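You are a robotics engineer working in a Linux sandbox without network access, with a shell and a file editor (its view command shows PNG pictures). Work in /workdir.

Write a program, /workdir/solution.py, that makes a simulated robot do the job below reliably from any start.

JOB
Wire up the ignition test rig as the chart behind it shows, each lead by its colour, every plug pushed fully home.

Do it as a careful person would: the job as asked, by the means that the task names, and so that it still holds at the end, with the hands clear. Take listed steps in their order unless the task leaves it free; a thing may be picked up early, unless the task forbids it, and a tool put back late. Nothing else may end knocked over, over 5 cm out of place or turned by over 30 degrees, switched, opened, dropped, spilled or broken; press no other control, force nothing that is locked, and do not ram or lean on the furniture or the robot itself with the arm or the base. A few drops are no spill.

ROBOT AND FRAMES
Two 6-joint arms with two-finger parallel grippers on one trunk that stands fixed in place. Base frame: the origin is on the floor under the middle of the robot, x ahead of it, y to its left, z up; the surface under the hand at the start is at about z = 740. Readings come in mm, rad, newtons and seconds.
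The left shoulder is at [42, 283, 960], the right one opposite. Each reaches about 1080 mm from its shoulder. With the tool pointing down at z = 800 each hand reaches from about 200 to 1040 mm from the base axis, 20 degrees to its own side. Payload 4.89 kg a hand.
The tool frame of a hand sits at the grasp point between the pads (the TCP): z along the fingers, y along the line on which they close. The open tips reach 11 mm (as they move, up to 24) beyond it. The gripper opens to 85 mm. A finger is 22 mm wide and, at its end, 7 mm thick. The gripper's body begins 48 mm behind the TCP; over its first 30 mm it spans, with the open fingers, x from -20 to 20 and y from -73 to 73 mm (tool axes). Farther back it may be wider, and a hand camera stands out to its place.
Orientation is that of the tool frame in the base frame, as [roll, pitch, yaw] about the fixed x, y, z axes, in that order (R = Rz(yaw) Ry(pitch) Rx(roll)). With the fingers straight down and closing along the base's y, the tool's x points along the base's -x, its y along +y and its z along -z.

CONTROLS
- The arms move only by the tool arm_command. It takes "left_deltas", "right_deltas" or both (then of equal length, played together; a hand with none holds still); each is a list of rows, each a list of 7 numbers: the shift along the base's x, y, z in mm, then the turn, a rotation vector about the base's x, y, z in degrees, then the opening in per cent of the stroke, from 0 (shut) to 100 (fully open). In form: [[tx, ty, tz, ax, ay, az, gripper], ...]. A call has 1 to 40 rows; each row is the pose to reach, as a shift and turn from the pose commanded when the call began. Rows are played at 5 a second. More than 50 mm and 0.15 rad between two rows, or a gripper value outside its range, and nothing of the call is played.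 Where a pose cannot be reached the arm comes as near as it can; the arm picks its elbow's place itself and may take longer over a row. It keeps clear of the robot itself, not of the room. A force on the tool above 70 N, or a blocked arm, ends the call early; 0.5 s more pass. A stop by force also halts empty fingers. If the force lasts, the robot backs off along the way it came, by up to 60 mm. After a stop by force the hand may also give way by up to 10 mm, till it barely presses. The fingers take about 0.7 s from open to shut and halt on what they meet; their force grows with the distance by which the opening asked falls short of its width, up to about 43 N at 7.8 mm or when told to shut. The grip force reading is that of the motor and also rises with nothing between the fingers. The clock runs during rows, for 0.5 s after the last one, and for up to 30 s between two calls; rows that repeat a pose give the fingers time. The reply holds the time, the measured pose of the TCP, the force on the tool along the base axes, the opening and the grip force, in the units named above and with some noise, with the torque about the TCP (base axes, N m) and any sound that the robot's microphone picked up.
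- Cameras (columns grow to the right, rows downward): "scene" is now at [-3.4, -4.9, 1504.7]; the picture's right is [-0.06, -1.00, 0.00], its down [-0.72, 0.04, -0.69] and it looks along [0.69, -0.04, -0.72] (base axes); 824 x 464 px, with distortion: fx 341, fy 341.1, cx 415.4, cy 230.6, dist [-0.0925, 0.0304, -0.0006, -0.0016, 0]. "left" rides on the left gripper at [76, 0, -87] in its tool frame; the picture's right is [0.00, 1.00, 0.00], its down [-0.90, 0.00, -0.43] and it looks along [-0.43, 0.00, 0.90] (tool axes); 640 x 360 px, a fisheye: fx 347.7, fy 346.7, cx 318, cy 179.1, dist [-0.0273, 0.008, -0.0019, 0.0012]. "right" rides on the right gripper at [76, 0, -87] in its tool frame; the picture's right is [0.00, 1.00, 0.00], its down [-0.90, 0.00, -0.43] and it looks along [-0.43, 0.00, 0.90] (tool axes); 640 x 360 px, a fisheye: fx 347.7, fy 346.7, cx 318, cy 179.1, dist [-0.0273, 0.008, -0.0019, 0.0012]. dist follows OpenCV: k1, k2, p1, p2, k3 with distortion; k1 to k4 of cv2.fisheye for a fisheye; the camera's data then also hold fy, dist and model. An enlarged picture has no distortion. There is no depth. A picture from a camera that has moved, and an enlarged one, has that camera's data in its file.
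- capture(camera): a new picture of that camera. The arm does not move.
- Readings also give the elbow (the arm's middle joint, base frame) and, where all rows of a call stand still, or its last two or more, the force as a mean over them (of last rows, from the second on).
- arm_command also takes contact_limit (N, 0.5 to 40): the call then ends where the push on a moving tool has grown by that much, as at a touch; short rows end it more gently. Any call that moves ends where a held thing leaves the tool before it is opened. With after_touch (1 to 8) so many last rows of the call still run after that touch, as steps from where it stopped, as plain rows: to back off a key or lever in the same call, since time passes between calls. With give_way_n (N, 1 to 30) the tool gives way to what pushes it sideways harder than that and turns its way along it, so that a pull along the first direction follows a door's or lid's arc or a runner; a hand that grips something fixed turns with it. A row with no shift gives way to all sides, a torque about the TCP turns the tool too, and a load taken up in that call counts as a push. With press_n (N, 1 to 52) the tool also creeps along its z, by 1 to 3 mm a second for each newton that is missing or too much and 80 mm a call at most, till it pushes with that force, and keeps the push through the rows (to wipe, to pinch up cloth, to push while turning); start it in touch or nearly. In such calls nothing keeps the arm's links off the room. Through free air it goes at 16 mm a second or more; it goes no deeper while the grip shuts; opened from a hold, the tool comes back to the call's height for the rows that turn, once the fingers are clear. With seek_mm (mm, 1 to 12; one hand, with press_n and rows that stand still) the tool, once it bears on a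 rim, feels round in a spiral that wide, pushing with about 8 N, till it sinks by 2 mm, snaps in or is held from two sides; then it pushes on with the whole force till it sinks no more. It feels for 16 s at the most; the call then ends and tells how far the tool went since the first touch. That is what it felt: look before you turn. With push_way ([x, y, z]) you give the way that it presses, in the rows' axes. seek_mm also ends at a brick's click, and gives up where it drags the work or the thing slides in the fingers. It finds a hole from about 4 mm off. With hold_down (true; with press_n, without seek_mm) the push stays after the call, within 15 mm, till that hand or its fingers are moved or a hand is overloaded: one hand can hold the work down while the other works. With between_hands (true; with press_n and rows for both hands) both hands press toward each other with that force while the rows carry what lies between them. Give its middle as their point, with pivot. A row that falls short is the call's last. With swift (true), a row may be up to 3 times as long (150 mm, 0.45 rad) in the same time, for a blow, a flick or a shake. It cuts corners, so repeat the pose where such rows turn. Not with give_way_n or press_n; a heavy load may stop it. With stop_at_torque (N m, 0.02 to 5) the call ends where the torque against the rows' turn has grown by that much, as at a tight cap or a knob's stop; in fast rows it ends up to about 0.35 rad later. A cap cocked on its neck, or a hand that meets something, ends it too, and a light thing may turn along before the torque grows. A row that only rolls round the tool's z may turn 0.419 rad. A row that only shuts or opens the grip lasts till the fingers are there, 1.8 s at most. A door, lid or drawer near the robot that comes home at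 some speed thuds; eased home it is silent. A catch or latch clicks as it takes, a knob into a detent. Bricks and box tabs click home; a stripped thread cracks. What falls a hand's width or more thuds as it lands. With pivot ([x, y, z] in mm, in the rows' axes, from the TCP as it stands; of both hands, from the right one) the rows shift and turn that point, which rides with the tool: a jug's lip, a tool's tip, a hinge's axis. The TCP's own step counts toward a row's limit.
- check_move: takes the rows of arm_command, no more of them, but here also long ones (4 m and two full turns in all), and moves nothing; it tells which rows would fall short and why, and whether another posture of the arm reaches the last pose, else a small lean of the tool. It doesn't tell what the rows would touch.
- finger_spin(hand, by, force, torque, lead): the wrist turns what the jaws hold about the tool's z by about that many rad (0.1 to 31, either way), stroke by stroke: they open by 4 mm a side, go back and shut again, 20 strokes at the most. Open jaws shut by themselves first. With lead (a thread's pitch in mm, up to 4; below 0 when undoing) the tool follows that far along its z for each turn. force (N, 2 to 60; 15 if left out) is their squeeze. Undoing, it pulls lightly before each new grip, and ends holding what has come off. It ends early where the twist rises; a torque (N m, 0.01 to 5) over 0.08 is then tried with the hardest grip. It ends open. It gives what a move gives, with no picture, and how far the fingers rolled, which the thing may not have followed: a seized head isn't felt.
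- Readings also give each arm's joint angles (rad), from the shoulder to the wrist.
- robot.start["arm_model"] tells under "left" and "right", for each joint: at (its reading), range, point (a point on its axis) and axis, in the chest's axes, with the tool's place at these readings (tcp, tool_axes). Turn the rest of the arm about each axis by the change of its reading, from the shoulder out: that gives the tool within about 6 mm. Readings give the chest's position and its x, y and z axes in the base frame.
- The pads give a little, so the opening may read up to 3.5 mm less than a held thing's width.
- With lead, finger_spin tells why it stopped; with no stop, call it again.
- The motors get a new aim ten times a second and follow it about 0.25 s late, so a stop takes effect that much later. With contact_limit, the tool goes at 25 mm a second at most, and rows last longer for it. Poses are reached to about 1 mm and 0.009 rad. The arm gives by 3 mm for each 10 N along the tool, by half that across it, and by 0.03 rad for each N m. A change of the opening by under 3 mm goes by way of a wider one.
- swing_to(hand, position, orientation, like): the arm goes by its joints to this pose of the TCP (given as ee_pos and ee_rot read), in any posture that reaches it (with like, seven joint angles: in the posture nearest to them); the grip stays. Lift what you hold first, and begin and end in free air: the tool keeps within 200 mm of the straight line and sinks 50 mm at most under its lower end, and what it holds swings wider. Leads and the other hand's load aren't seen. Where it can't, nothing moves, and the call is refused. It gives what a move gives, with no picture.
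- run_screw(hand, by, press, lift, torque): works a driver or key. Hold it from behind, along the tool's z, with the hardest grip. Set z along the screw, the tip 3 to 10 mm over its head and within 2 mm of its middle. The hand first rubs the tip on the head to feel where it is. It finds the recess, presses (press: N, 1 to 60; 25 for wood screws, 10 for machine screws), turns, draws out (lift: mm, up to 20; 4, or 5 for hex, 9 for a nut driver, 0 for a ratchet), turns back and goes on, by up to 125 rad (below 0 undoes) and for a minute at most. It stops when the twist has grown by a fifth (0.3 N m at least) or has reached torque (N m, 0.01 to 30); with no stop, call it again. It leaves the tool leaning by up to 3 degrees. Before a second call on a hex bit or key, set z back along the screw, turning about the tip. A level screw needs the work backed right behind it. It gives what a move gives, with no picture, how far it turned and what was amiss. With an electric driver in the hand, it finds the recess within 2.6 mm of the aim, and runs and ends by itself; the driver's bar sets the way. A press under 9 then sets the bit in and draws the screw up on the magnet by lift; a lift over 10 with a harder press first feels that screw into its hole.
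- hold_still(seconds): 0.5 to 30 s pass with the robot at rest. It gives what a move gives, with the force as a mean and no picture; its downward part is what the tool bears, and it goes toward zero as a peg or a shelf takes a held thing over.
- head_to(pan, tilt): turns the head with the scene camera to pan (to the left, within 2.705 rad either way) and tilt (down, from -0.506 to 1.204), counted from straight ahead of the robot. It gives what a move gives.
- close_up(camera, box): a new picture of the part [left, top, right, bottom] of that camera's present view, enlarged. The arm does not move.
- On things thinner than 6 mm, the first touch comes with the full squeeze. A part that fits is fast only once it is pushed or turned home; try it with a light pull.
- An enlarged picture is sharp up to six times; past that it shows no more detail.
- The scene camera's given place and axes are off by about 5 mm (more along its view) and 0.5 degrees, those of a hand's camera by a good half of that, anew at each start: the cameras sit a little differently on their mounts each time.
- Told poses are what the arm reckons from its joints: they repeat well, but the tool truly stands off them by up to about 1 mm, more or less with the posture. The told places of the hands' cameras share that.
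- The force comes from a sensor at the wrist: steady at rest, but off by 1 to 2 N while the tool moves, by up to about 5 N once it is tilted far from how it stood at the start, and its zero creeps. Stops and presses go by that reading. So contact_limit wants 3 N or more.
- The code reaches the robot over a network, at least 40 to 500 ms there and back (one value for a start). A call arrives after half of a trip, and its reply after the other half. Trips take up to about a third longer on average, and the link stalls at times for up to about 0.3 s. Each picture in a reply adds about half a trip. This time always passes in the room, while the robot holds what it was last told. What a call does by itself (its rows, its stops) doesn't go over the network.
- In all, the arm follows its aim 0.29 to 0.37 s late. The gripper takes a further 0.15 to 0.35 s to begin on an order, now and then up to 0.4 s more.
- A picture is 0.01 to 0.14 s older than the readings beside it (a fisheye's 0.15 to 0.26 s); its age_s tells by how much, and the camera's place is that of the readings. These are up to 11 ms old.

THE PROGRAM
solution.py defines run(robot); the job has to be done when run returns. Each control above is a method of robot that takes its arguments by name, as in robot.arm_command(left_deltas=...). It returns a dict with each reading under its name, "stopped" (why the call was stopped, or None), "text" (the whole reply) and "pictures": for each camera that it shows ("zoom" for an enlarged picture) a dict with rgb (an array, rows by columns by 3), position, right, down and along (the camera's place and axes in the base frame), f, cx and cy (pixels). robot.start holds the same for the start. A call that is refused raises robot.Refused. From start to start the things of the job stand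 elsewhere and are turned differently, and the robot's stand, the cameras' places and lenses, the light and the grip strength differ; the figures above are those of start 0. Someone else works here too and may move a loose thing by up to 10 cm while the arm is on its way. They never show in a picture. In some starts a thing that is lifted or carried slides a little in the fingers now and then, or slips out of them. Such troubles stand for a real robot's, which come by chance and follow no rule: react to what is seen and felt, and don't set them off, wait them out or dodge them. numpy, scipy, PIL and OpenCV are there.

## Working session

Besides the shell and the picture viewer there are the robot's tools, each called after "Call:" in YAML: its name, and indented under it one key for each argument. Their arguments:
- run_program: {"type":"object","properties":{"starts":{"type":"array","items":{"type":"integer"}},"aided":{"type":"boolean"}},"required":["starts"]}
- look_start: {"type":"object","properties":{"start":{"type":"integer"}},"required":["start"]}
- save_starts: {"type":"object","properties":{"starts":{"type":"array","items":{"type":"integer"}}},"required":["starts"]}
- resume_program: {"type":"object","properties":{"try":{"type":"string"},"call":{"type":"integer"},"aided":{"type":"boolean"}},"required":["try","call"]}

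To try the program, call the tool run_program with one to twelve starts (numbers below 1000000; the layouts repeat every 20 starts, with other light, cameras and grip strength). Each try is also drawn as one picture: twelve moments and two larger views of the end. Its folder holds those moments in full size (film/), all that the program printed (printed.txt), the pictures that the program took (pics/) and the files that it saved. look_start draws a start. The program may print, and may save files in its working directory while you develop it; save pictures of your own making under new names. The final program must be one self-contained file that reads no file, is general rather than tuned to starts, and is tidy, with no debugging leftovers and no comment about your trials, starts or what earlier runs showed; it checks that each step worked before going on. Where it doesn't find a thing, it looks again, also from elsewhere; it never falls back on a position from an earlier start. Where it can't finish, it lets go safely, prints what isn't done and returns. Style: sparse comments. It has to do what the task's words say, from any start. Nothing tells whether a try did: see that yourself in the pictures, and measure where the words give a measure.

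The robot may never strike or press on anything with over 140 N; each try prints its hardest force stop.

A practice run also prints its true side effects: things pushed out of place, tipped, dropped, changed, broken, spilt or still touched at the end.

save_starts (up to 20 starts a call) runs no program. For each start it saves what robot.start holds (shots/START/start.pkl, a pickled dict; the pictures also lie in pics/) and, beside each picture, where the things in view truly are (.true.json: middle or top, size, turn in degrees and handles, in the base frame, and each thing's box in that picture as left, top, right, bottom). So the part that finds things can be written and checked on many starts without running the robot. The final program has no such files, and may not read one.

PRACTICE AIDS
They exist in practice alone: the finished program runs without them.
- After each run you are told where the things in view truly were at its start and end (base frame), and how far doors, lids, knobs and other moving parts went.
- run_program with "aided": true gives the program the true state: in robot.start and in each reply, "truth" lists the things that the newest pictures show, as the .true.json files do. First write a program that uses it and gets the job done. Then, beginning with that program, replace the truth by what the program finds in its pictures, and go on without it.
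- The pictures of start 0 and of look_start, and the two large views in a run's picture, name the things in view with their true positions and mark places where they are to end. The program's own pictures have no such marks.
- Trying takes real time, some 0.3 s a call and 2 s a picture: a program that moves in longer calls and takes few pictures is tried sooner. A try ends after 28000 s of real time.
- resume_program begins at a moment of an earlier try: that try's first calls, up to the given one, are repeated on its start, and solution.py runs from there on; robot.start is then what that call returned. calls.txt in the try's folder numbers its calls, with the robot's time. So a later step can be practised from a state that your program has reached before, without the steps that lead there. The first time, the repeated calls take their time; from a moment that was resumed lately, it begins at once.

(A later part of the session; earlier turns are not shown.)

```bash
cd /workdir; cat src/30_plugs.py src/40_grasp.py src/50_arm.py
```

```text
def ramp(values, low, high):
    return np.clip((values - low) / (high - low), 0, 1)


def chroma(rgb):
    """Log ratios of red and of blue to green."""
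    log = np.log(cv2.GaussianBlur(rgb.astype(np.float32), (0, 0), 0.8) + 5)
    return log[..., [0, 2]] - log[..., 1:2]


def bench_tint(view, rig):
    """Chroma of the bench top, which the leads' colours are judged against."""
    points = grid(rig.point(0, 0, 0), rig.along, rig.inward, np.arange(-300, 300, 5.0), np.arange(-350, -60, 5.0))
    return np.median(view.sample(chroma(view.rgb), points)[view.sees(points)], 0)


def lead_masks(view, tint, distance):
    """For each colour, how much each pixel looks like that lead (0 to 1)."""
    a, b = np.moveaxis(chroma(view.rgb) - tint, -1, 0)
    smooth = cv2.GaussianBlur(view.rgb, (0, 0), 0.8)
    lit = ramp(smooth.max(2).astype(np.float32), 18, 32)
    masks = {"red": ramp(a, 0.5, 0.8),
             "green": ramp(-a, 0.22, 0.48) * ramp(-b, 0.05, 0.2),
             "blue": ramp(b, 0.32, 0.6),
             "yellow": ramp(-b, 0.3, 0.6) * ramp(a, -0.22, -0.08) * ramp(a, 0.75, 0.6)}
    per_mm = view.f / distance
    around = cv2.medianBlur(smooth[..., 0], min(2 * int(22 * per_mm) + 1, 251))
    contrast = np.log((smooth[..., 0] + 5.0) / (around + 5.0))
    coloured = cv2.dilate(np.max(list(masks.values()), 0), np.ones((3, 3)))
    masks["white"] = (ramp(contrast, 0.1, 0.3) * ramp(a, 0.03, 0.1) * ramp(a, 0.4, 0.3)
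                      * ramp(b, -0.12, -0.02) * ramp(b, 0.35, 0.25) * (1 - coloured))
    return {colour: (mask * lit).astype(np.float32) for colour, mask in masks.items()}


def others(masks, colour):
    return np.max([mask for name, mask in masks.items() if name != colour], 0)


class Plug:
    """`front` is where the pin leaves the body; `axis` points along the pin."""

    def __init__(self, colour, front, axis, score=0.0):
        self.colour, self.front, self.axis, self.score = colour, front, axis, score
        self.yaw = yaw_of(axis)
        self.pitch = np.degrees(np.arcsin(axis[2]))
        self.middle = self.at(-BODY / 2)

    def at(self, along):
        return self.front + along * self.axis


def plug_template():
    """Places about the body's middle (along + i * across), and the weight of lead colour at each."""
    parts = [(np.arange(-12, 13, 3), (-4.7, -3.7, 0, 3.7, 4.7), 1.0),
             (np.arange(-12, 13, 3), (-10.5, 10.5), -0.7),
             ((-19, -22, -25, -28, -31), (-1, 1), 0.4),
             ((-23, -27, -31), (-7, 7), -0.3),
             ((21, 24, 27, 30), (-4, -1.5, 1.5, 4), -0.5)]
    places = [complex(s, t) for along, across, _ in parts for s in along for t in across]
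    weights = [w / len(along) / len(across) for along, across, w in parts for _ in along for _ in across]
    return np.array(places), np.array(weights) / 1.4


def find_plugs(view, rig, colour, middle, radius):
    """Plugs of one colour that lie on the bench within `radius` of `middle`, best first."""
    x, y, _ = rig.local(middle)
    xs = np.arange(x - radius - 40, min(x + radius + 40, 20))
    ys = np.arange(y - radius - 40, y + radius + 40)
    plane = grid(rig.point(0, 0, PLUG_RADIUS), rig.inward, rig.along, xs, ys)
    own = view.sample(view.masks[colour], plane)
    hidden = view.sample(others(view.masks, colour), plane)
    solid = cv2.GaussianBlur(own, (0, 0), 4.0)
    solid[:, xs > -20] = 0
    peaks = np.argwhere((solid == cv2.dilate(solid, np.ones((7, 7)))) & (solid > 0.42))
    places, weights = plug_template()
    yaws = np.arange(0, 360, 6.0)
    shifts = (np.arange(-12, 13, 1.5)[:, None] + 1j * np.array([-3, -1.5, 0, 1.5, 3])).ravel()
    turns = np.exp(1j * np.radians(yaws))[:, None, None]
    found = []
    for row, col in sorted(peaks, key=lambda p: -solid[tuple(p)])[:25]:
        spots = complex(col, row) + turns * (shifts[:, None] + places)
        maps = np.stack([spots.real, spots.imag], -1).reshape(-1, len(places), 2).astype(np.float32)
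        lead, covered = (cv2.remap(image, maps, None, cv2.INTER_LINEAR) for image in (own, hidden))
        scores = lead @ weights + 0.6 * np.minimum(covered, 1 - lead) @ np.maximum(weights, 0)
        i, j = divmod(int(scores.argmax()), len(shifts))
        spot = complex(col, row) + turns[i, 0, 0] * shifts[j]
        axis = heading(rig.yaw + yaws[i])
        centre = rig.point(xs[0] + spot.real, ys[0] + spot.imag, PLUG_RADIUS)
        if scores.max() > 0.72 and np.linalg.norm((centre - middle)[:2]) < radius:
            found.append(Plug(colour, centre + axis * BODY / 2, axis, scores.max()))
    return distinct(found)


def distinct(plugs):
    kept = []
    for plug in sorted(plugs, key=lambda p: -p.score):
        if all(gap_between(plug, other) > 11 for other in kept):
            kept.append(plug)
    return kept


def gap_between(one, other):
    steps = np.linspace(-BODY, 0, 8)[:, None]
    return np.linalg.norm((one.at(steps)[:, None] - other.at(steps))[..., :2], axis=-1).min()


def outline(plug, eye):
    """Points on the plug's outline as seen from `eye`."""
    sight = unit(plug.middle - eye)
    side = unit(np.cross(plug.axis, sight))
    top = np.cross(plug.axis, side)
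    top = -top if top @ sight > 0 else top
    ahead = top if plug.axis @ sight > 0 else -top
    sides = [(s, PLUG_RADIUS) for s in np.linspace(-25.5, -2.5, 9)]
    sides += [(s, SLEEVE_RADIUS + (s + BODY) * SLEEVE_TAPER) for s in (-35.0, -36.5)]
    points = [plug.at(s) + sign * radius * side for s, radius in sides for sign in (-1, 1)]
    rim = PLUG_RADIUS - 0.25
    points += [plug.at(-0.25) + rim * (np.cos(t) * ahead + np.sin(t) * side) for t in np.linspace(-0.9, 0.9, 8)]
    points += [plug.at(0.25 - BODY) - rim * (np.cos(t) * ahead + np.sin(t) * side) for t in (-1.1, -0.9, 0.9, 1.1)]
    return np.array(points)


def fit_plug(views, start, freedom):
    """Fits the plug's outline to its colour; `freedom` bounds (along, across, up, yaw, pitch) softly."""
    side = unit(np.cross(UP, start.axis))

    def posed(x):
        axis = heading(start.yaw + x[3], start.pitch + x[4])
        return Plug(start.colour, start.middle + x[0] * start.axis + x[1] * side + x[2] * UP + axis * BODY / 2, axis)

    def sampled(images, x):
        plug = posed(x)
        pixels = [view.project(outline(plug, view.position)) for view in views]
        return np.concatenate([map_coordinates(image, p.T[::-1], order=1) for image, p in zip(images, pixels)])

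    state = np.zeros(5)
    for blur in (2.2, 1.0, 0.5):
        sigmas = [blur * view.f / np.linalg.norm(start.middle - view.position) for view in views]
        own = [cv2.GaussianBlur(v.masks[start.colour], (0, 0), s) for v, s in zip(views, sigmas)]
        foreign = [cv2.GaussianBlur(others(v.masks, start.colour), (0, 0), s) for v, s in zip(views, sigmas)]
        weight = ramp(sampled(foreign, state), 0.3, 0.1)
        level = 0.5 - 0.02 * blur

        def misses(x):
            return np.r_[weight * (sampled(own, x) - level) / 0.2, x / freedom]

        state = least_squares(misses, state, jac=lambda x: approx_fprime(x, misses, 0.03), loss="soft_l1",
                              x_scale=[1, 1, 1, 4, 4], max_nfev=25).x
    plug = posed(state)
    plug.score = np.sum(weight * (np.abs(sampled(own, state) - 0.5) < 0.35)) / max(weight.sum(), 0.5 * len(weight))
    return plug


GRIP_BEHIND = 17.5
TIP_CLEARANCE = 1.1
PAD_HALF, PAD_THICK = 11.0, 7.0
CELL = 1.5


class Clutter:
    """Distance maps, seen from above in a plug's own frame, to the leads that lie or hang around it."""

    def __init__(self, views, plug, bench):
        self.along, self.across = np.arange(-96, 66, CELL), np.arange(-45, 45, CELL)
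        forward, side = heading(plug.yaw), heading(plug.yaw + 90)
        base = np.r_[plug.at(-GRIP_BEHIND)[:2], bench]
        heights = np.arange(2.0, 56, 2)
        cells = grid(base, side, forward, self.across, self.along) + heights[:, None, None, None] * UP
        labels = {c: np.array([v.sample(v.masks[c], cells) > 0.4 for v in views]) for c in INK_CHROMA}
        unseen = np.array([v.sample(v.blind, cells, 1.0) > 0.5 for v in views])
        covered = np.all(np.any(list(labels.values()), 0) | unseen, 0)
        solid = {c: (covered & (seen.sum(0) >= 2)).any(0) for c, seen in labels.items()}
        own = solid.pop(plug.colour)
        own[np.ix_((self.along > -24) & (self.along < 40), np.abs(self.across) < 10.5)] = False
        foreign = np.any(list(solid.values()), 0)
        foreign[np.ix_((self.along > 16) & (self.along < 36), np.abs(self.across) < 3.5)] = False
        self.own, self.foreign = (CELL * cv2.distanceTransform(np.uint8(~self.despeckled(m)), cv2.DIST_L2, 5).clip(0, 50)
                                  for m in (own, foreign))

    @staticmethod
    def despeckled(mask):
        _, parts, stats, _ = cv2.connectedComponentsWithStats(np.uint8(mask))
        return mask & (stats[parts, cv2.CC_STAT_AREA] >= 8)

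    def room(self, distances, places):
        where = [(places.real - self.along[0]) / CELL, (places.imag - self.across[0]) / CELL]
        return map_coordinates(distances, where, order=1, mode="nearest")


def rectangle(along, across):
    steps = [np.linspace(low, high, int((high - low) / CELL) + 2) for low, high in (along, across)]
    return (steps[0][:, None] + 1j * steps[1]).ravel()


def grip_pose(plug, bench, lean):
    """TCP place that puts the pads' tips round the plug's body, just clear of the bench."""
    point = plug.at(-GRIP_BEHIND)
    lowest = max(bench, min(point[2] - PLUG_RADIUS - 1.0, bench + 40))
    tips = lowest + TIP_CLEARANCE + PAD_HALF * abs(np.sin(np.radians(lean)))
    fingers = tool_axes(plug.yaw, lean)[:, 2]
    return point + fingers * ((tips - point[2]) / fingers[2] - FINGER_REACH)


def hits_rig(rig, filled, position, yaw, lean, opening):
    """Whether the hand, lowered to this pose, would meet the rig or a plug that is in it."""
    axes, half = tool_axes(yaw, lean), opening / 2
    sections = [(11, half + 7, 24), (11, half + 14, 8), (20, half + 22, -25), (20, 45, -48), (14, 66, -45),
                (42, 20, -78), (20, 66, -78), (100, 25, -70)]
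    hull = np.array([(i * x, j * y, z) for x, y, z in sections for i in (-1, 1) for j in (-1, 1)])
    hull = hull[hull[:, 0] > -50]
    x, y, height = rig.local(position + hull @ axes.T).T
    if np.any((np.abs(y) < 275) & (((x > -14) & (height < 14)) | ((x > -3) & (height < 94)) | ((x > 0) & (height < 140)))):
        return True
    stubs = np.array([rig.sockets[i] - d * rig.inward for i in filled for d in (8, 18, 28, 34)]).reshape(-1, 3)
    inside = np.abs((stubs - position) @ axes)
    return bool(np.any((inside[:, 0] < PAD_HALF + 6) & (inside[:, 1] < half + 25)))


class Grasp:
    """The fingers come down `start` mm along the plug from where they shut, and leave at `leave`."""

    def __init__(self, plug, cost, room, start, shift, turn, opening, lean):
        self.plug, self.cost, self.room = plug, cost, room
        self.start, self.shift, self.turn, self.opening, self.lean = start, shift, turn, opening, lean
        self.leave = start
        self.yaw = plug.yaw + turn

    def place(self, bench, along=0.0):
        plug = self.plug
        return grip_pose(plug, bench, self.lean) + along * heading(plug.yaw) + self.shift * heading(plug.yaw + 90)


def plan_grasp(plug, clutter, rig, filled, noise):
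    """The way onto the plug that keeps the fingers clearest of the other leads."""
    options = []
    shapes = [(24, 0, 0), (19, 0, 0), (22, 2, 0), (22, -2, 0), (23, 0, 12), (23, 0, -12)]
    for (opening, shift, turn), start in itertools.product(shapes, range(-64, 50, 4)):
        if start and turn:
            continue
        half, spin = opening / 2, np.exp(1j * np.radians(turn))
        ends = (-PAD_HALF - 1, PAD_HALF)
        span = complex(start, shift) + spin * rectangle(ends, (-half - PAD_THICK, half + PAD_THICK))
        pad = rectangle(ends, (half, half + PAD_THICK))
        pads = complex(start, shift) + spin * np.r_[pad, pad.conj()]
        rooms = np.r_[clutter.room(clutter.foreign, span), clutter.room(clutter.own, pads) + 0.5]
        cost = 3 * ramp(rooms.min(), 4.0, 0.0) + 12 * np.mean(rooms < 1) + noise * np.random.rand()
        cost += 0.4 * bool(start) + 0.012 * abs(start) + 0.2 * (start < 0) + 0.03 * abs(turn) + 0.03 * (24 - opening)
        options.append((cost, rooms.min(), start, shift, turn, opening))
    options = [(option[0] + extra, *option[1:], lean) for option in options for lean, extra in ((6, 0), (16, 0.8))]
    for option in sorted(options):
        grasp = Grasp(plug, *option)
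        if not any(hits_rig(rig, filled, grasp.place(rig.bench, s), grasp.yaw, grasp.lean, grasp.opening)
                   for s in (0, grasp.start)):
            nose = grasp.start + rectangle((PAD_HALF, GRIP_BEHIND + PIN), (-7, 7))
            if clutter.room(clutter.foreign, nose).min() < 1:
                grasp.leave = min(grasp.start, 0) - 28
            return grasp
    return None


def pixel_box(picture, points):
    """The box of a camera's raw frame that holds these points."""
    view = View(picture)
    local = (points - view.position) @ view.axes
    matrix = np.array([[view.f, 0, view.centre[0]], [0, picture.get("fy", view.f), view.centre[1]], [0, 0, 1]])
    dist = np.array(picture.get("dist", np.zeros(5)), float)
    if picture.get("model") == "fisheye":
        pixels = cv2.fisheye.projectPoints(local[None], np.zeros(3), np.zeros(3), matrix, dist)[0][0]
    else:
        pixels = cv2.projectPoints(local, np.zeros(3), np.zeros(3), matrix, dist)[0][:, 0]
    size = np.array(view.rgb.shape[1::-1])
    low = np.clip(pixels.min(0), 0, size - 40)
    high = np.clip(pixels.max(0), low + 40, size)
    return [int(v) for v in (*low, *high)]


class Arm:
    """One arm with its camera. A pose is (TCP place, yaw, lean), as in tool_axes."""

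    def __init__(self, robot, side):
        self.robot, self.side = robot, side
        self.sign = 1 if side == "left" else -1
        self.shoulder = np.array(robot.start["arm_model"][side]["point"][0]) + robot.start["chest position"]
        self.mount, self.rig, self.tint = np.zeros(6), None, None
        self.yaw, self.parked = 0.0, False
        self.read(robot.start)
        self.take_aim()
        self.opening = min(self.width, STROKE)
        self.lens = robot.start["pictures"][side]
        camera = View(self.lens)
        self.lens_axes = self.axes.T @ camera.axes
        self.lens_offset = self.axes.T @ (camera.position - self.position)

    def read(self, reply):
        self.position = np.array(reply[f"{self.side}_ee_pos"], float)
        self.axes = Rotation.from_euler("xyz", reply[f"{self.side}_ee_rot"]).as_matrix()
        self.width = reply[f"{self.side}_grip_width"]
        self.force = np.array(reply.get(f"{self.side}_mean force", reply[f"{self.side}_wrist_force"]), float)

    def take_aim(self):
        """Takes the measured pose as the commanded one."""
        self.aim, self.aim_axes = self.position, self.axes
        self.yaw += wrap(yaw_of(self.axes[:, 1]) - 90 - self.yaw)
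        self.lean = np.degrees(np.arcsin(-self.axes[2, 0]))

    def stretch(self, position):
        return np.linalg.norm((position - self.shoulder)[:2])

    def within_reach(self, position, yaw, lean):
        wrist = position - 242 * tool_axes(yaw, lean)[:, 2] - self.shoulder
        limit = np.hypot(np.sqrt(805 ** 2 - wrist[2] ** 2) + 100, 127)
        return position - np.r_[unit(wrist[:2]), 0] * max(np.linalg.norm(wrist[:2]) - limit, 0)

    def wrist_yaw(self, position, yaw):
        """This heading, counted the way round that the last joint allows."""
        middle = yaw_of(position - self.shoulder) + self.sign * np.degrees(np.arcsin(127 / self.stretch(position)))
        return middle + np.clip(wrap(yaw - middle), -172, 172)

    def rows(self, poses, opening, step):
        rows, start = [], np.r_[self.aim, self.yaw, self.lean]
        for position, yaw, lean in poses:
            end = np.r_[position, yaw, lean]
            count = max(1, np.linalg.norm((end - start)[:3]) / step, np.linalg.norm((end - start)[3:]) / 7.5)
            for pose in np.linspace(start, end, int(np.ceil(count)) + 1)[1:]:
                turn = Rotation.from_matrix(tool_axes(*pose[3:]) @ self.aim_axes.T).as_rotvec(degrees=True)
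                rows.append([*map(float, pose[:3] - self.aim), *map(float, turn), float(100 * opening / STROKE)])
            start = end
        return rows

    def follow(self, poses, opening=None, step=45.0, rest=0, **options):
        """Goes through the poses; the reply's "stopped" tells if the way was cut short."""
        opening = self.opening if opening is None else opening
        rows = self.rows(poses, opening, step)
        if len(rows) + rest > 40:
            position, yaw, lean = poses[0]
            first = poses[:1] if len(poses) > 1 else [((self.aim + position) / 2, (self.yaw + yaw) / 2, lean)]
            reply = self.follow(first, opening, step, **options)
            return reply if reply["stopped"] else self.follow(poses[1:] or poses, opening, step, rest, **options)
        reply = self.robot.arm_command(**{f"{self.side}_deltas": rows + rows[-1:] * rest}, **options)
        self.read(reply)
        self.parked, self.opening = False, opening
        self.aim, self.yaw, self.lean = poses[-1]
        self.aim_axes = tool_axes(self.yaw, self.lean)
        if reply["stopped"]: print('   stop:', reply["stopped"][:110], self.position, self.force)  # DBG
        if not reply["stopped"] and np.linalg.norm(self.aim - self.position) > 2.5: print('   off aim', (self.aim - self.position).round(1), self.force)  # DBG
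        if reply["stopped"]:
            self.take_aim()
        return reply

    def move(self, position=None, yaw=None, lean=None, **options):
        pose = (self.aim if position is None else position, self.yaw if yaw is None else yaw,
                self.lean if lean is None else lean)
        return self.follow([pose], **options)

    def go_look(self, position, yaw, lean=0.0):
        self.move(self.within_reach(position, yaw, lean), yaw, lean, opening=STROKE, rest=1)

    def park(self):
        if not self.parked:
            self.move(np.array([480.0, 440.0 * self.sign, BENCH_GUESS + 310]), 0.0, 0.0)
            self.parked = True

    def picture(self, points):
        """An enlarged picture of the hand camera that takes in these points."""
        axes = self.axes @ self.lens_axes
        now = dict(self.lens, position=self.position + self.axes @ self.lens_offset,
                   right=axes[:, 0], down=axes[:, 1], along=axes[:, 2])
        return self.robot.close_up(camera=self.side, box=pixel_box(now, np.array(points)))["pictures"]["zoom"]

    def look(self, points):
        """The picture with its lead colours marked, and with the fingers blanked out."""
        view = View(self.picture(points), self.mount)
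        if self.tint is None:
            self.tint = bench_tint(view, self.rig)
        view.blind = np.zeros(view.rgb.shape[:2], np.float32)
        tip = FINGER_REACH + 1.0 - 12.0 * (self.width / STROKE) ** 3
        for side in (-1, 1):
            pad = np.array([(x, side * (self.width / 2 + y), z) for x in (-12, 12.5) for y in (1.0, 10) for z in (-45, tip)])
            pixels = view.project(self.position + pad @ self.axes.T).clip(-5000, 5000)
            cv2.fillConvexPoly(view.blind, cv2.convexHull(pixels.astype(np.int32)), 1.0)
        distance = np.linalg.norm(np.mean(points, 0) - view.position)
        view.masks = {c: mask * (1 - view.blind) for c, mask in lead_masks(view, self.tint, distance).items()}
        self.dump(view)  # DBG
        return view

    def dump(self, view):  # DBG
        DUMP.append(dict(mount=self.mount, tint=self.tint, p=self.position, R=self.axes, w=self.width, side=self.side, cam={k: v for k, v in view.picture.items() if k != 'rgb'}, rig=(self.rig.origin, self.rig.yaw, self.rig.roll)))  # DBG


DUMP = []  # DBG
```

```bash
cd /workdir; cat src/60_task.py; cat src/25_chart.py
```

```text
LOOK_HEIGHT = 100.0
CARRY_HEIGHT = 72.0
STANDOFF = 17.0
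CLEAN = 1.5


def around(point, radius):
    return [point + radius * heading(yaw) for yaw in range(0, 360, 45)]


class Held:
    """A plug's pose in the hand."""

    def __init__(self, arm, plug):
        self.colour = plug.colour
        self.front, self.axis = (plug.front - arm.position) @ arm.axes, plug.axis @ arm.axes
        self.lean = np.degrees(np.arctan2(self.axis[2], -self.axis[0]))

    def plug(self, arm):
        return Plug(self.colour, arm.position + arm.axes @ self.front, arm.axes @ self.axis)

    def pose(self, front, yaw):
        """The hand's pose that puts the plug level, with its front at this place."""
        lean = np.clip(self.lean, 2, 25)
        return front - tool_axes(yaw, lean) @ self.front, yaw, lean


class Wiring:
    def __init__(self, robot):
        self.robot = robot
        self.arms = [Arm(robot, "left"), Arm(robot, "right")]
        self.wiring = None
        self.filled = set()
        self.failures = []

    def use(self, arm):
        if arm is not self.arm:
            self.arm.park()
            self.arm = arm
        return arm

    def open_sockets(self, colour):
        return [i for i, wanted in enumerate(self.wiring) if wanted == colour and i not in self.filled]

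    def find_rig_and_chart(self):
        for arm in self.arms:
            arm.park()
        guess = Rig([780.0, 0.0, BENCH_GUESS + SOCKET_HEIGHT], 0.0)
        for pan, tilt, y in [(0, 0.75, 0), (0.15, 0.7, 150), (-0.15, 0.7, -150), (0, 0.6, 50), (0, 0.85, -50)]:
            self.robot.head_to(pan=pan, tilt=tilt)
            scene = self.robot.capture(camera="scene")["pictures"]["scene"]

            def close_up(points):
                return View(self.robot.close_up(camera="scene", box=pixel_box(scene, np.array(points)))["pictures"]["zoom"])

            rig = find_rig(close_up([guess.point(x, y + v, 45) for x in (-110, 120) for v in (-370, 370)]), guess, 480, 170, 8)
            if rig is not None:
                self.wiring = read_chart(close_up([rig.point(130, v, h) for v in (-300, 300) for h in (200, 430)]), rig)
                if self.wiring:
                    return rig
        raise Trouble("the rig and its chart were not found")

    def calibrate_hand(self, arm, rough):
        """Finds the sockets, and the camera's mount, as this arm's own readings have them."""
        self.use(arm)
        y = 20.0 + 70 * arm.sign
        for extra in (0, 25, -25):
            arm.go_look(rough.point(-170 - extra, 45 * arm.sign, 250 + extra), rough.yaw, 20)
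            pictures = [arm.picture([rough.point(0, v, h) for v in (-260, 260) for h in (20, 70)])]
            rig = find_rig(View(pictures[0]), rough, 300, 60, 7)
            if rig is None:
                continue
            for x, dy, height, yaw, lean in [(-100, 70, 160, -35, 30), (-80, 20, 110, 0, 35), (-100, -70, 160, 35, 30),
                                             (-50, -25, 110, 0, 5), (-50, 60, 110, 0, 5)]:
                arm.go_look(rig.point(x, y + dy * arm.sign + extra, height), rig.yaw + yaw * arm.sign, lean)
                pictures.append(arm.picture([rig.point(0, y + v, h) for v in (-140, 140) for h in (30, 60)]))
            result = calibrate(pictures, rig)
            if result:
                arm.mount, arm.rig = result
                return
        raise Trouble(f"the {arm.side} hand's camera did not find the sockets")

    def survey(self, y=0.0, x=-150.0, height=270.0):
        """The loose plugs that one look from above shows."""
        arm, rig = self.arm, self.arm.rig
        arm.go_look(rig.point(x, y + 20 * arm.sign, height), rig.yaw)
        self.overview = view = arm.look([rig.point(u, y + v, 0) for u in (x - 170, x + 150) for v in (-370, 370)])
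        self.overview_rig = rig
        plugs = []
        for colour in INK_CHROMA:
            wanted = len(self.open_sockets(colour))
            if wanted:
                plugs += [p for p in find_plugs(view, rig, colour, rig.point(-150, 0, 0), 520)
                          if abs(rig.local(p.middle)[1]) < 420][:wanted]
        print('survey', [(p.colour[0], *rig.local(p.middle)[:2].round().tolist(), round(p.yaw), round(float(p.score), 2)) for p in plugs])  # DBG
        return plugs

    def loose_plugs(self):
        missing = len(SOCKETS) - len(self.filled)
        plugs = self.survey(np.random.uniform(-30, 30) if self.failures else 0.0)
        for y, x, height in [(130, -130, 220), (-130, -130, 220), (0, -300, 270), (250, -230, 240), (-250, -230, 240)]:
            if len(plugs) >= min(missing, max(missing - 2, 2)):
                break
            if y:
                self.use(self.arms[y < 0])
            merged = distinct(plugs + self.survey(y, x, height))
            plugs = [p for c in INK_CHROMA for p in [q for q in merged if q.colour == c][:len(self.open_sockets(c))]]
        return plugs

    def rank(self, plugs):
        """Pairs plugs with sockets, so that free plugs go first and leads are not laid over waiting ones."""
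        rig, view, jobs = self.arm.rig, self.overview, []
        for plug in plugs:
            sockets = self.open_sockets(plug.colour)
            mates = [p for p in plugs if p.colour == plug.colour and p is not plug]
            x, y, _ = rig.local(plug.middle)
            if mates and len(sockets) == 2:
                socket = sockets[int(y < rig.local(mates[0].middle)[1])]
            else:
                socket = min(sockets, key=lambda i: abs(SOCKET_Y[i] - y))
            path = np.linspace(rig.point(-55, SOCKET_Y[socket], 0), (plug.at(-130) + rig.point(-170, y, 0)) / 2, 30)
            buried = sum(ramp(np.linalg.norm((path - p.middle)[:, :2], axis=1).min(), 45, 20)
                         for p in plugs if p.colour != plug.colour)
            patch = grid(plug.middle, heading(plug.yaw + 90), plug.axis, np.arange(-20.0, 21), np.arange(-20.0, 15))
            crowded = ramp(view.sample(others(view.masks, plug.colour), patch).mean(), 0, 0.05)
            tried = sum(c == plug.colour and np.linalg.norm(p - plug.middle) < 25 for c, p in self.failures)
            arm = min(self.arms, key=lambda a: max(a.stretch(plug.middle), a.stretch(rig.sockets[socket]), 800)
                      - 10 * (a is self.arm))
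            cost = buried + 1.3 * crowded + 1.5 * tried + abs(SOCKET_Y[socket] - y) / 300 + 0.15 * (arm is not self.arm)
            jobs.append((cost + ramp(plug.score, 0.9, 0.7), plug, socket, arm))
        return sorted(jobs, key=lambda job: job[0])

    def study(self, arm, rough):
        """Looks at a plug from three sides and plans how to take it."""
        rig = self.use(arm).rig
        x, y, _ = rig.local(rough.middle)
        side = 1 if rig.local(arm.position)[1] > y else -1
        views = []
        for dx, dy in ((0, 70), (-55, 0), (0, -70)):
            arm.go_look(rig.point(min(x + 35, -45) + dx, y + dy * side, LOOK_HEIGHT), rig.yaw)
            views.append(arm.look(around(rough.middle, 80)))
            if len(views) == 1 and not find_plugs(views[0], rig, rough.colour, rough.middle, 45):
                print('   not in first view')  # DBG
        found = [p for view in views for p in find_plugs(view, rig, rough.colour, rough.middle, 45)[:2]]
        found.sort(key=lambda p: np.linalg.norm(p.middle - rough.middle) / 150 - p.score)
        for start in found[:3]:
            plug = fit_plug(views, start, np.array([10, 10, 5, 20, 8]))
            print('   fit', plug.colour, rig.local(plug.middle).round(1), round(plug.yaw, 1), round(plug.pitch, 1), round(plug.score, 2))  # DBG
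            if plug.score > 0.65 and rig.local(plug.middle)[2] < 35:
                clutter = Clutter(views, plug, rig.bench)
                tried = any(c == plug.colour and np.linalg.norm(p - plug.middle) < 25 for c, p in self.failures)
                grasp = plan_grasp(plug, clutter, rig, self.filled, 1.0 * tried)
                CL.append(np.dstack([clutter.foreign, clutter.own, clutter.own]))  # DBG
                if grasp: print('   grasp', {k: round(float(v), 1) for k, v in vars(grasp).items() if k != 'plug'})  # DBG
                return grasp
        return None

    def refit(self, arm, plug):
        view = arm.look(around(plug.middle, 32))
        again = fit_plug([view], plug, np.array([8, 8, 0.1, 15, 0.3]))
        print('   refit', (again.middle - plug.middle).round(1), round(again.yaw - plug.yaw, 1), round(again.score, 2))  # DBG
        return again

    def rise(self, arm, **options):
        arm.move(np.r_[arm.aim[:2], max(arm.aim[2], arm.rig.bench + LOOK_HEIGHT)], **options)

    def pick(self, arm, grasp):
        """Shuts the fingers on the plug where it lies; None if that did not work."""
        bench = arm.rig.bench
        yaw = arm.wrist_yaw(grasp.place(bench), grasp.yaw)
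        hover = np.r_[grasp.place(bench, grasp.start)[:2], bench + LOOK_HEIGHT - 10]
        arm.move(hover, yaw, grasp.lean, opening=grasp.opening, rest=3)
        again = self.refit(arm, grasp.plug)
        if again.score < 0.45 or np.linalg.norm(again.middle - grasp.plug.middle) > 4:
            return None
        grasp.plug = again
        low = grasp.place(bench, grasp.start)
        if arm.move(low, step=5, contact_limit=5)["stopped"]:
            if arm.position[2] > low[2] + 3.5:
                return None
            bench += arm.position[2] + 0.8 - low[2]
            arm.move(grasp.place(bench, grasp.start))
        if grasp.start:
            arm.move(grasp.place(bench), step=5, rest=1, contact_limit=6)
            again = self.refit(arm, grasp.plug)
            if again.score < 0.45:
                return None
            grasp.plug = again
            arm.move(grasp.place(bench), step=5, contact_limit=6)
        arm.move(opening=0.0, rest=2)
        print('   width', arm.width, arm.force)  # DBG
        if not 11.5 < arm.width < 19:
            return None
        local = (grasp.plug.at(-GRIP_BEHIND) - arm.position) @ arm.axes * [1, 0, 1]
        axis = heading(arm.yaw, 0.5 * grasp.plug.pitch)
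        return Held(arm, Plug(grasp.plug.colour, arm.position + arm.axes @ local + GRIP_BEHIND * axis, axis))

    def check_hold(self, arm, held, extra=()):
        plug = held.plug(arm)
        view = arm.look([*around(plug.middle, 26), *extra])
        again = fit_plug([view], plug, np.array([5, 2, 1.5, 1, 3]))
        line = grid(plug.middle + PLUG_RADIUS * UP, heading(plug.yaw + 90), plug.axis, np.arange(-5.0, 6), np.arange(-12.0, 11))
        snagged = np.mean(view.sample(others(view.masks, plug.colour), line).max(1) > 0.5)
        print('   hold', len(DUMP), ((again.front - plug.front) @ Rig([0, 0, 0], arm.yaw).axes).round(1), 'pitch', round(plug.pitch, 1), round(again.pitch, 1), 'score', round(again.score, 2), 'snag', round(snagged, 2))  # DBG
        DUMP[-1]['held'] = (held.colour, held.front, held.axis)  # DBG
        return view, again, snagged > 0.6 or arm.width > 14.2

    def clear_spot(self, plug):
        """An open place on the bench near the plug."""
        rig, view = self.overview_rig, self.overview
        spots = grid(rig.point(0, 0, PLUG_RADIUS), rig.along, rig.inward, np.arange(-330.0, 330, 2), np.arange(-300.0, -60, 2))
        taken = view.sample(others(view.masks, plug.colour), spots, 1.0) > 0.4
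        room = 2 * cv2.distanceTransform(np.uint8(~taken), cv2.DIST_L2, 5)
        away = np.linalg.norm(spots - plug.middle, axis=2)
        merit = np.minimum(room, 34) - 0.15 * away - 20 * (away < 25) - 20 * (rig.local(spots)[..., 0] > -85)
        return spots.reshape(-1, 3)[(merit + 3 * np.random.rand(*merit.shape)).argmax()]

    def lay_down(self, arm, held):
        """Puts the held plug on an open place of the bench and lets go."""
        plug = held.plug(arm)
        spot = self.clear_spot(plug)
        yaw = arm.yaw + np.clip(arm.rig.yaw - arm.yaw, -60, 60)
        target = held.pose(spot + heading(yaw) * BODY / 2, yaw)
        print('   lay down at', arm.rig.local(spot).round())  # DBG
        arm.move(np.r_[target[0][:2], max(arm.aim[2], target[0][2] + 2)], *target[1:], step=10, contact_limit=7)
        arm.move(np.r_[arm.aim[:2], target[0][2]], step=5, contact_limit=4)
        arm.move(opening=22.0, rest=1)
        self.rise(arm, step=20)

    def insert(self, arm, held, socket):
        """Carries the held plug to its socket and pushes it home; False if it is not in."""
        rig = arm.rig
        hole = rig.sockets[socket]
        ready = held.pose(hole - (PIN + STANDOFF) * rig.inward, rig.yaw)
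        top = ready[0][2] + CARRY_HEIGHT - SOCKET_HEIGHT
        way = [(np.r_[arm.aim[:2], top], arm.yaw, arm.lean), (np.r_[ready[0][:2], top], *ready[1:]), ready]
        if arm.follow(way, step=10, rest=1, contact_limit=7)["stopped"]:
            return False
        view, plug, snagged = self.check_hold(arm, held, around(hole, 14))
        rest = arm.force
        arm.move(held.pose(hole - (PIN + 3) * rig.inward, rig.yaw)[0], step=8)
        home = held.pose(hole, rig.yaw)[0]
        reply = arm.move(home + 8 * rig.inward, step=2, contact_limit=19)
        gap = (home - arm.position) @ rig.inward
        print('   push', ((arm.position - home) @ rig.axes).round(1), arm.force - rest, 'snap' in reply['text'], arm.width)  # DBG
        if "snap" not in reply["text"] and gap > 2.5:
            arm.move(ready[0], step=5)
            return False
        arm.move(arm.position + 1.0 * rig.inward)
        arm.move(opening=23.0, rest=1)
        arm.follow([(arm.aim + 14 * UP - 3 * rig.inward, arm.yaw, arm.lean),
                    (np.r_[(arm.aim - 20 * rig.inward)[:2], rig.bench + LOOK_HEIGHT + 10], arm.yaw, arm.lean)], step=20)
        return True

    def connect_one(self):
        jobs = self.rank(self.loose_plugs())
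        plans = []
        for _, rough, socket, arm in jobs[:4]:
            print('job', rough.colour, SOCKETS[socket], arm.side, round(_, 2), 'pic', len(DUMP))  # DBG
            grasp = self.study(arm, rough)
            if grasp is None:
                self.failures.append((rough.colour, rough.middle))
                continue
            plans.append((grasp, socket, arm))
            if grasp.cost < CLEAN:
                break
        if not plans:
            return
        grasp, socket, arm = min(plans, key=lambda plan: plan[0].cost)
        if arm is not self.arm:
            self.use(arm).go_look(grasp.plug.middle + 150 * UP, arm.rig.yaw)
        held = self.pick(arm, grasp)
        if held is None:
            arm.move(opening=grasp.opening, rest=1)
            self.rise(arm, step=20)
        else:
            _, _, snagged = self.check_hold(arm, held)
            if grasp.leave:
                arm.move(arm.aim + grasp.leave * heading(grasp.plug.yaw) + UP, step=5, contact_limit=7)
            if not snagged and self.insert(arm, held, socket):
                self.filled.add(socket)
                return
            self.lay_down(arm, held)
        print('   FAILED')  # DBG
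        self.failures.append((grasp.plug.colour, grasp.plug.middle))

    def inspect(self):
        for y in (170, 40, -60, -190):
            arm = self.use(self.arms[y < 0])
            rig = arm.rig
            arm.go_look(rig.point(-25, y, 150), rig.yaw)
            view = arm.look([rig.point(x, y + v, 45) for x in (-70, 5) for v in (-80, 80)])
            for i in np.flatnonzero(np.abs(SOCKET_Y - y) <= 60):
                plug = fit_plug([view], Plug(self.wiring[i], rig.sockets[i], rig.inward), np.array([10, 3, 0.3, 3, 1]))
                print('seat', SOCKETS[i], ((plug.front - rig.sockets[i]) @ rig.axes).round(1), round(plug.score, 2))  # DBG

    def work(self):
        rough = self.find_rig_and_chart()
        for arm in self.arms:
            self.calibrate_hand(arm, rough)
        for _ in range(18):
            if len(self.filled) == len(SOCKETS):
                break
            self.connect_one()
        self.inspect()
        self.arm.park()


CL = []  # DBG
def run(robot):
    job = Wiring(robot)
    try:
        job.work()
    finally:  # DBG
        import pickle; pickle.dump((DUMP, CL), open('dump.pkl', 'wb'))  # DBG
    print("open:", [SOCKETS[i] for i in range(10) if i not in job.filled])
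CHART_BOXES = [(241, 116, (90, 120, 140)), (101, -102, (50, 50, 55)),
               (-117, -182, (180, 60, 55)), (-197, -262, (135, 135, 140))]
INK_CHROMA = {"red": (1.2, 0.0), "green": (-0.9, -0.6), "blue": (-0.55, 0.65), "yellow": (0.2, -1.4), "white": (0, 0)}


def read_chart(view, rig):
    """The colour of the line that leaves each terminal on the chart, or None if it is unclear."""
    sheet = grid(rig.point(130, 0, 330), -rig.along, -unit(UP + 0.2 * rig.inward),
                 np.arange(-340.0, 340), np.arange(-130.0, 130))
    image = view.sample(view.rgb, sheet, 128)
    matches = []
    for scale in np.arange(0.64, 0.8, 0.01):
        header = np.full((int(93 * scale), int(540 * scale), 3), 225, np.uint8)
        for left, right, colour in CHART_BOXES:
            header[int(8 * scale):int(85 * scale), int((260 - left) * scale):int((260 - right) * scale)] = colour
        _, score, _, corner = cv2.minMaxLoc(cv2.matchTemplate(image, header, cv2.TM_CCOEFF_NORMED))
        matches.append((score, scale, corner))
    score, scale, (left, top) = max(matches)
    row = top + int(85 * scale)
    strip = chroma(image)[row + 4:row + 9]
    if score < 0.45 or len(strip) < 5:
        return None
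    strip = strip.mean(0) - np.median(strip[:, left:left + int(540 * scale)], (0, 1))
    inks = np.linalg.norm(strip[:, None] - np.array(list(INK_CHROMA.values())), axis=2).argmin(1)
    wiring = []
    for y in SOCKET_Y:
        column = left + int((260 - y) * scale)
        counts = np.bincount(inks[max(column - 9, 0):column + 10], minlength=5)[:4]
        wiring.append(list(INK_CHROMA)[counts.argmax()] if counts.max() >= 2 else "white")
    print('chart', round(score, 2), round(scale, 2), wiring)  # DBG
    return wiring if all(wiring.count(colour) == 2 for colour in INK_CHROMA) else None
```

```bash
cd /workdir; cat runs/006_start18/printed.txt | cut -c1-260; ls runs/006_start18 runs/006_start18/film
```

```text
chart 0.67 0.72 ['red', 'blue', 'green', 'blue', 'red', 'yellow', 'green', 'white', 'white', 'yellow']
calib 6 40 [-2.65, -2.11, 1.43, 0.0, 0.07, 0.01, 759.36, 105.21, 785.77, -0.04, 0.02] 0.16
calib 6 37 [0.51, 2.36, 6.26, 0.19, 0.07, 0.04, 760.12, 103.81, 785.58, -0.06, -0.05] 0.19
survey [('r', -126.0, 135.0, 24, 0.99), ('r', -106.0, 83.0, 18, 0.9), ('g', -95.0, -19.0, -36, 1.0), ('g', -63.0, 26.0, -36, 0.99), ('b', -48.0, 198.0, 0, 0.98), ('b', -48.0, 143.0, 0, 0.97), ('y', -98.0, -229.0, -12, 0.97), ('y', -106.0, -284.0, -12, 0.97), (
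job white S right 0.03 pic 1
   fit white [-117.4 -138.1    6.9] 26.0 -1.1 0.91
   grasp {'cost': 0.0, 'room': 16.4, 'start': 0.0, 'shift': 0.0, 'turn': 0.0, 'opening': 24.0, 'lean': 6.0, 'leave': 0.0, 'yaw': 26.0}
   refit [-0.2  0.4 -0. ] 0.0 0.91
   width 12.8 [-0.22 -0.71  0.05]
   hold 6 [ 0.5  0.2 -0.4] pitch -0.6 -1.0 score 0.65 snag 0.0
   hold 7 [ 0.6 -0.4  0.6] pitch -0.1 2.0 score 0.38 snag 0.0
   stop: stopped in row 14 (right hand): the force on the tool changed by as much as was asked; the commanded pose now  [740.9 -45.2 804.7] [-0.7  0.6 -1.5]
   push [0.7 0.9 0. ] [-0.3  1.  -1.5] True 12.8
survey [('r', -125.0, 136.0, 24, 0.99), ('r', -106.0, 83.0, 18, 0.89), ('g', -95.0, -18.0, -36, 1.0), ('g', -63.0, 27.0, -36, 0.99), ('b', -48.0, 143.0, 0, 0.99), ('b', -48.0, 198.0, 0, 0.98), ('y', -70.0, -243.0, -6, 0.98), ('y', -106.0, -284.0, -12, 0.96), (
job white 5 left 0.17 pic 8
   fit white [-141.5  -85.1    5.7] 21.7 -0.6 0.82
   grasp {'cost': 0.0, 'room': 16.4, 'start': 0.0, 'shift': 0.0, 'turn': 0.0, 'opening': 24.0, 'lean': 6.0, 'leave': 0.0, 'yaw': 21.7}
   refit [-0.2  0.5 -0. ] -0.1 0.94
   width 12.5 [-0.3   0.02  0.56]
   hold 13 [ 3.2  0.4 -2.3] pitch -0.3 2.8 score 0.65 snag 0.0
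   hold 14 [ 2.2  0.2 -1.2] pitch 0.1 1.1 score 0.47 snag 0.0
   stop: stopped in row 14 (left hand): the force on the tool changed by as much as was asked; the commanded pose now l [740.9  24.8 806.1] [-1.8 -0.2 -1. ]
   push [ 1.2 -0.3 -0.3] [-1.2  0.  -1.3] True 12.5
survey [('r', -125.0, 136.0, 24, 0.99), ('r', -106.0, 83.0, 18, 0.92), ('g', -94.0, -18.0, -36, 1.0), ('g', -62.0, 27.0, -36, 1.0), ('b', -47.0, 143.0, 0, 0.99), ('b', -47.0, 199.0, 0, 0.97), ('y', -75.0, -239.0, -24, 0.99), ('y', -105.0, -284.0, -18, 0.94)]
job blue B left 0.06 pic 15
   fit blue [-47.8 199.3   6.5] -0.1 -0.5 1.0
   grasp {'cost': 0.0, 'room': 16.4, 'start': 0.0, 'shift': 0.0, 'turn': 0.0, 'opening': 24.0, 'lean': 6.0, 'leave': 0.0, 'yaw': -0.1}
   refit [-0.1  0.1 -0. ] 0.1 1.0
   width 12.8 [-0.4  -0.19  0.63]
   hold 20 [ 2.3  0.7 -1.9] pitch -0.3 2.6 score 0.61 snag 0.0
   hold 21 [ 2.   0.5 -1.6] pitch 0.5 2.2 score 0.65 snag 0.0
   stop: stopped in row 14 (left hand): the force on the tool changed by as much as was asked; the commanded pose now l [741.4 285.2 806.4] [-1.3  0.1 -0.8]
   push [ 0.8  0.  -0. ] [-0.8  0.1 -0.8] True 12.8
survey [('r', -125.0, 136.0, 24, 0.98), ('r', -106.0, 83.0, 18, 0.9), ('g', -94.0, -18.0, -36, 1.0), ('g', -63.0, 28.0, -36, 1.0), ('b', -46.0, 141.0, 0, 0.99), ('y', -73.0, -240.0, -24, 0.99), ('y', -106.0, -283.0, -12, 0.93)]
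job green 4 left 0.07 pic 22
   fit green [-94.1 -18.    6.2] -35.9 0.3 0.92
   grasp {'cost': 0.0, 'room': 16.4, 'start': 0.0, 'shift': 0.0, 'turn': 0.0, 'opening': 24.0, 'lean': 6.0, 'leave': 0.0, 'yaw': -35.9}
   refit [ 0.4 -0.5  0. ] -0.1 1.0
   width 12.8 [-0.13  0.26  0.61]
   hold 27 [-0.1  0.  -0.1] pitch 0.2 -0.1 score 0.56 snag 0.0
   hold 28 [ 1.   0.6 -1.1] pitch 0.5 2.3 score 0.59 snag 0.0
   stop: stopped in row 14 (left hand): the force on the tool changed by as much as was asked; the commanded pose now l [740.5  65.  806.4] [-1.7 -0.4 -0.3]
   push [ 1.3 -0.2 -0.4] [-1.4 -0.6 -0.6] True 12.8
survey [('r', -105.0, 83.0, 18, 0.98), ('r', -125.0, 136.0, 24, 0.98), ('g', -58.0, 29.0, -6, 1.0), ('b', -46.0, 141.0, 0, 0.97), ('y', -73.0, -239.0, -24, 0.98), ('y', -104.0, -284.0, -12, 0.93)]
job yellow K right 0.33 pic 29
   fit yellow [-106.1 -283.5    6.3] -13.6 -0.2 0.94
   grasp {'cost': 0.0, 'room': 16.4, 'start': 0.0, 'shift': 0.0, 'turn': 0.0, 'opening': 24.0, 'lean': 6.0, 'leave': 0.0, 'yaw': -13.6}
   refit [-0.5 -0.2  0. ] -0.1 1.0
   width 12.8 [-0.62 -0.04  0.51]
   hold 34 [ 0.6 -0.4 -0.2] pitch -0.1 -0.4 score 1.0 snag 0.0
   hold 35 [ 0.7 -0.3 -0.8] pitch 0.8 0.0 score 1.0 snag 0.0
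   stop: stopped in row 14 (right hand): the force on the tool changed by as much as was asked; the commanded pose now  [ 740.7 -125.7  805.7] [-1.7  2.6 -1.1]
   push [ 0.2  0.4 -0.2] [-1.1  3.  -1.4] True 12.8
survey [('r', -126.0, 135.0, 24, 0.99), ('r', -108.0, 82.0, 18, 0.97), ('g', -60.0, 30.0, -6, 1.0), ('b', -47.0, 141.0, 0, 0.96), ('y', -76.0, -235.0, -30, 0.83)]
job red 2 left 1.29 pic 36
   fit red [-105.9   82.9    6.3] 20.9 -0.5 0.99
   grasp {'cost': 0.0, 'room': 16.4, 'start': 0.0, 'shift': 0.0, 'turn': 0.0, 'opening': 24.0, 'lean': 6.0, 'leave': 0.0, 'yaw': 20.9}
   refit [-0.1  0.1 -0. ] -0.1 1.0
   width 12.8 [-0.26  0.25  0.13]
   hold 41 [ 1.5  0.7 -1.2] pitch -0.3 1.3 score 0.97 snag 0.0
   hold 42 [ 1.2  0.7 -1.2] pitch 0.6 1.3 score 0.78 snag 0.0
   stop: stopped in row 14 (left hand): the force on the tool changed by as much as was asked; the commanded pose now l [741.  144.9 806.5] [-1.4  0.1 -0.5]
   push [ 1.  -0.4 -0. ] [-1.1  0.  -0.2] True 12.8
survey [('r', -125.0, 136.0, 24, 0.99), ('b', -46.0, 141.0, 0, 0.99), ('y', -73.0, -238.0, -30, 0.97)]
job yellow 3 left 0.79 pic 43
   fit yellow [ -73.3 -237.4    6.1] -31.1 0.3 0.81
   grasp {'cost': 1.2, 'room': 4.1, 'start': -44.0, 'shift': 2.0, 'turn': 0.0, 'opening': 22.0, 'lean': 6.0, 'leave': -44.0, 'yaw': -31.1}
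   refit [ 0.3 -0.2  0. ] -0.1 0.79
   refit [ 3.6  0.7 -0. ] -5.7 0.91
   width 12.8 [-0.9   0.29 -0.13]
   hold 49 [1.4 0.4 0. ] pitch 0.1 1.9 score 0.97 snag 0.0
   hold 50 [ 2.7  0.8 -0.9] pitch 0.9 4.8 score 0.94 snag 0.0
   stop: stopped in row 14 (left hand): the force on the tool changed by as much as was asked; the commanded pose now l [739.9 105.1 805.2] [ 0.3 -2.5 -3.3]
   push [ 0.5 -0.3 -1.2] [ 0.3 -2.5 -3.5] True 12.8
   off aim [-0.3 -1.4 -2.1] [-0.1  0.4 -0.2]
survey [('r', -125.0, 136.0, 24, 0.99), ('g', -12.0, -49.0, -168, 0.73), ('b', -47.0, 141.0, 0, 0.98)]
job blue 1 left 1.2 pic 51
   off aim [-0.4 -1.5 -2.2] [-0.5  0.1 -0.1]
   fit blue [-47.6 141.7   6.6] -0.5 -0.1 0.98
   grasp {'cost': 0.0, 'room': 16.4, 'start': 0.0, 'shift': 0.0, 'turn': 0.0, 'opening': 24.0, 'lean': 6.0, 'leave': 0.0, 'yaw': -0.5}
   off aim [-0.2 -1.2 -2.5] [-0.26  0.21 -0.26]
   refit [-0.5  0.2 -0. ] 0.1 1.0
   off aim [-0.7 -0.9 -2.5] [0.1 0.  0.7]
   off aim [-0.6 -0.9 -2.5] [0.15 0.12 0.59]
   width 12.8 [0.15 0.12 0.59]
   hold 56 [ 1.7  0.  -1.1] pitch -0.1 0.2 score 0.64 snag 0.0
   hold 57 [ 1.6  0.  -1.3] pitch 0.4 0.4 score 0.62 snag 0.0
   stop: stopped in row 14 (left hand): the force on the tool changed by as much as was asked; the commanded pose now l [742.  185.1 809.2] [-2.3 -3.2  0.1]
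   push [ 1.5 -0.2  1.4] [-1.9 -3.4 -0.1] True 12.5
survey [('r', -127.0, 155.0, 54, 0.99), ('g', -54.0, 28.0, -12, 0.75)]
job red A left 0.22 pic 58
   fit red [-127.7  155.1    6.1] 52.8 0.2 0.97
   grasp {'cost': 0.0, 'room': 16.4, 'start': 0.0, 'shift': 0.0, 'turn': 0.0, 'opening': 24.0, 'lean': 6.0, 'leave': 0.0, 'yaw': 52.8}
   refit [-0.4  0.3 -0. ] 0.1 1.0
   width 12.5 [-0.02  0.04 -0.08]
   hold 63 [ 4.1  1.1 -3.1] pitch 0.1 6.6 score 1.0 snag 0.0
   hold 64 [ 2.1  0.8 -1.7] pitch 0.5 3.0 score 0.65 snag 0.0
   stop: stopped in row 14 (left hand): the force on the tool changed by as much as was asked; the commanded pose now l [740.8 324.9 806. ] [-0.9 -2.5  0. ]
   push [ 0.7 -0.5 -0.5] [-0.8 -2.6  0.1] True 12.5
survey [('g', -58.0, 29.0, -6, 1.0)]
job green C left 1.67 pic 65
   off aim [-0.5 -2.  -1.7] [ 0.4  0.2 -0.2]
   fit green [-58.   30.    6.2] -6.5 -0.3 0.99
   grasp {'cost': 3.9, 'room': 0.0, 'start': 0.0, 'shift': 0.0, 'turn': 0.0, 'opening': 24.0, 'lean': 6.0, 'leave': -28.0, 'yaw': -6.5}
   refit [-0.2  0.2 -0. ] 0.1 1.0
   width 12.2 [0.6  1.47 0.25]
   hold 70 [ 2.3  0.6 -1.2] pitch -0.2 1.2 score 0.41 snag 1.0
   lay down at [-108.   12.    7.]
   FAILED
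survey [('g', -84.0, 22.0, 12, 1.0)]
job green C left 0.39 pic 71
   fit green [-81.4  22.2   5.5] 12.1 1.2 0.97
   grasp {'cost': 0.5, 'room': 8.5, 'start': 0.0, 'shift': -2.0, 'turn': 0.0, 'opening': 22.0, 'lean': 6.0, 'leave': 0.0, 'yaw': 12.1}
   refit [-0.2  0.2  0. ] -0.2 1.0
   width 12.2 [-0.28  0.14  0.36]
   hold 76 [ 2.7  0.7 -1.3] pitch 0.6 5.6 score 0.68 snag 0.0
   hold 77 [ 1.8  0.5 -0.6] pitch 0.7 3.5 score 0.59 snag 0.0
   stop: stopped in row 7 (left hand): the force on the tool changed by as much as was asked; the commanded pose now li [726.2 247.2 808. ] [-3.5  0.2 -0.3]
   push [-14.9   1.9   0.6] [-3.4  0.4 -0.4] False 12.2
   lay down at [-86. 138.   7.]
   FAILED
survey [('g', -85.0, 138.0, 24, 1.0)]
job green C left 0.01 pic 78
   fit green [-84.3 138.4   5.8] 24.0 -0.5 0.96
   grasp {'cost': 0.0, 'room': 16.4, 'start': 0.0, 'shift': 0.0, 'turn': 0.0, 'opening': 24.0, 'lean': 6.0, 'leave': 0.0, 'yaw': 24.0}
   refit [-0.2  0.  -0. ] 0.0 1.0
   width 12.2 [-0.5   0.06  0.42]
   hold 83 [ 3.2  0.3 -1.8] pitch -0.3 4.6 score 0.74 snag 0.0
   hold 84 [ 2.3  0.4 -1.4] pitch 0.8 3.8 score 0.56 snag 0.0
   stop: stopped in row 14 (left hand): the force on the tool changed by as much as was asked; the commanded pose now l [741.  245.2 805.6] [-3.1  0.1 -0.2]
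   push [ 0.4  0.1 -0.7] [-2.3  0.5 -0.5] True 12.2
seat A [-0.1  0.2  0. ] 1.0
seat B [0.5 0.1 0. ] 1.0
seat C [ 0.3  0.1 -0.2] 1.0
seat 1 [ 0.7 -0.2  0.1] 1.0
seat 2 [0. 0. 0.] 0.0
seat 3 [ 0.5 -0.5  0.3] 0.94
seat 3 [0.3 0.3 0.5] 0.85
seat 4 [ 0.2  0.1 -0. ] 0.91
seat 5 [ 0.2 -0.   0.1] 0.76
seat S [-0.2 -0.2  0.1] 1.0
seat K [ 0.4  0.1 -0.1] 1.0
open: []
runs/006_start18:
calls.txt
dump.pkl
film
film.png
pics
printed.txt
solution.py

runs/006_start18/film:
00_0s.png
01_20s.png
02_45s.png
03_71s.png
04_98s.png
05_131s.png
06_164s.png
07_211s.png
08_266s.png
09_333s.png
10_413s.png
11_499s.png
```

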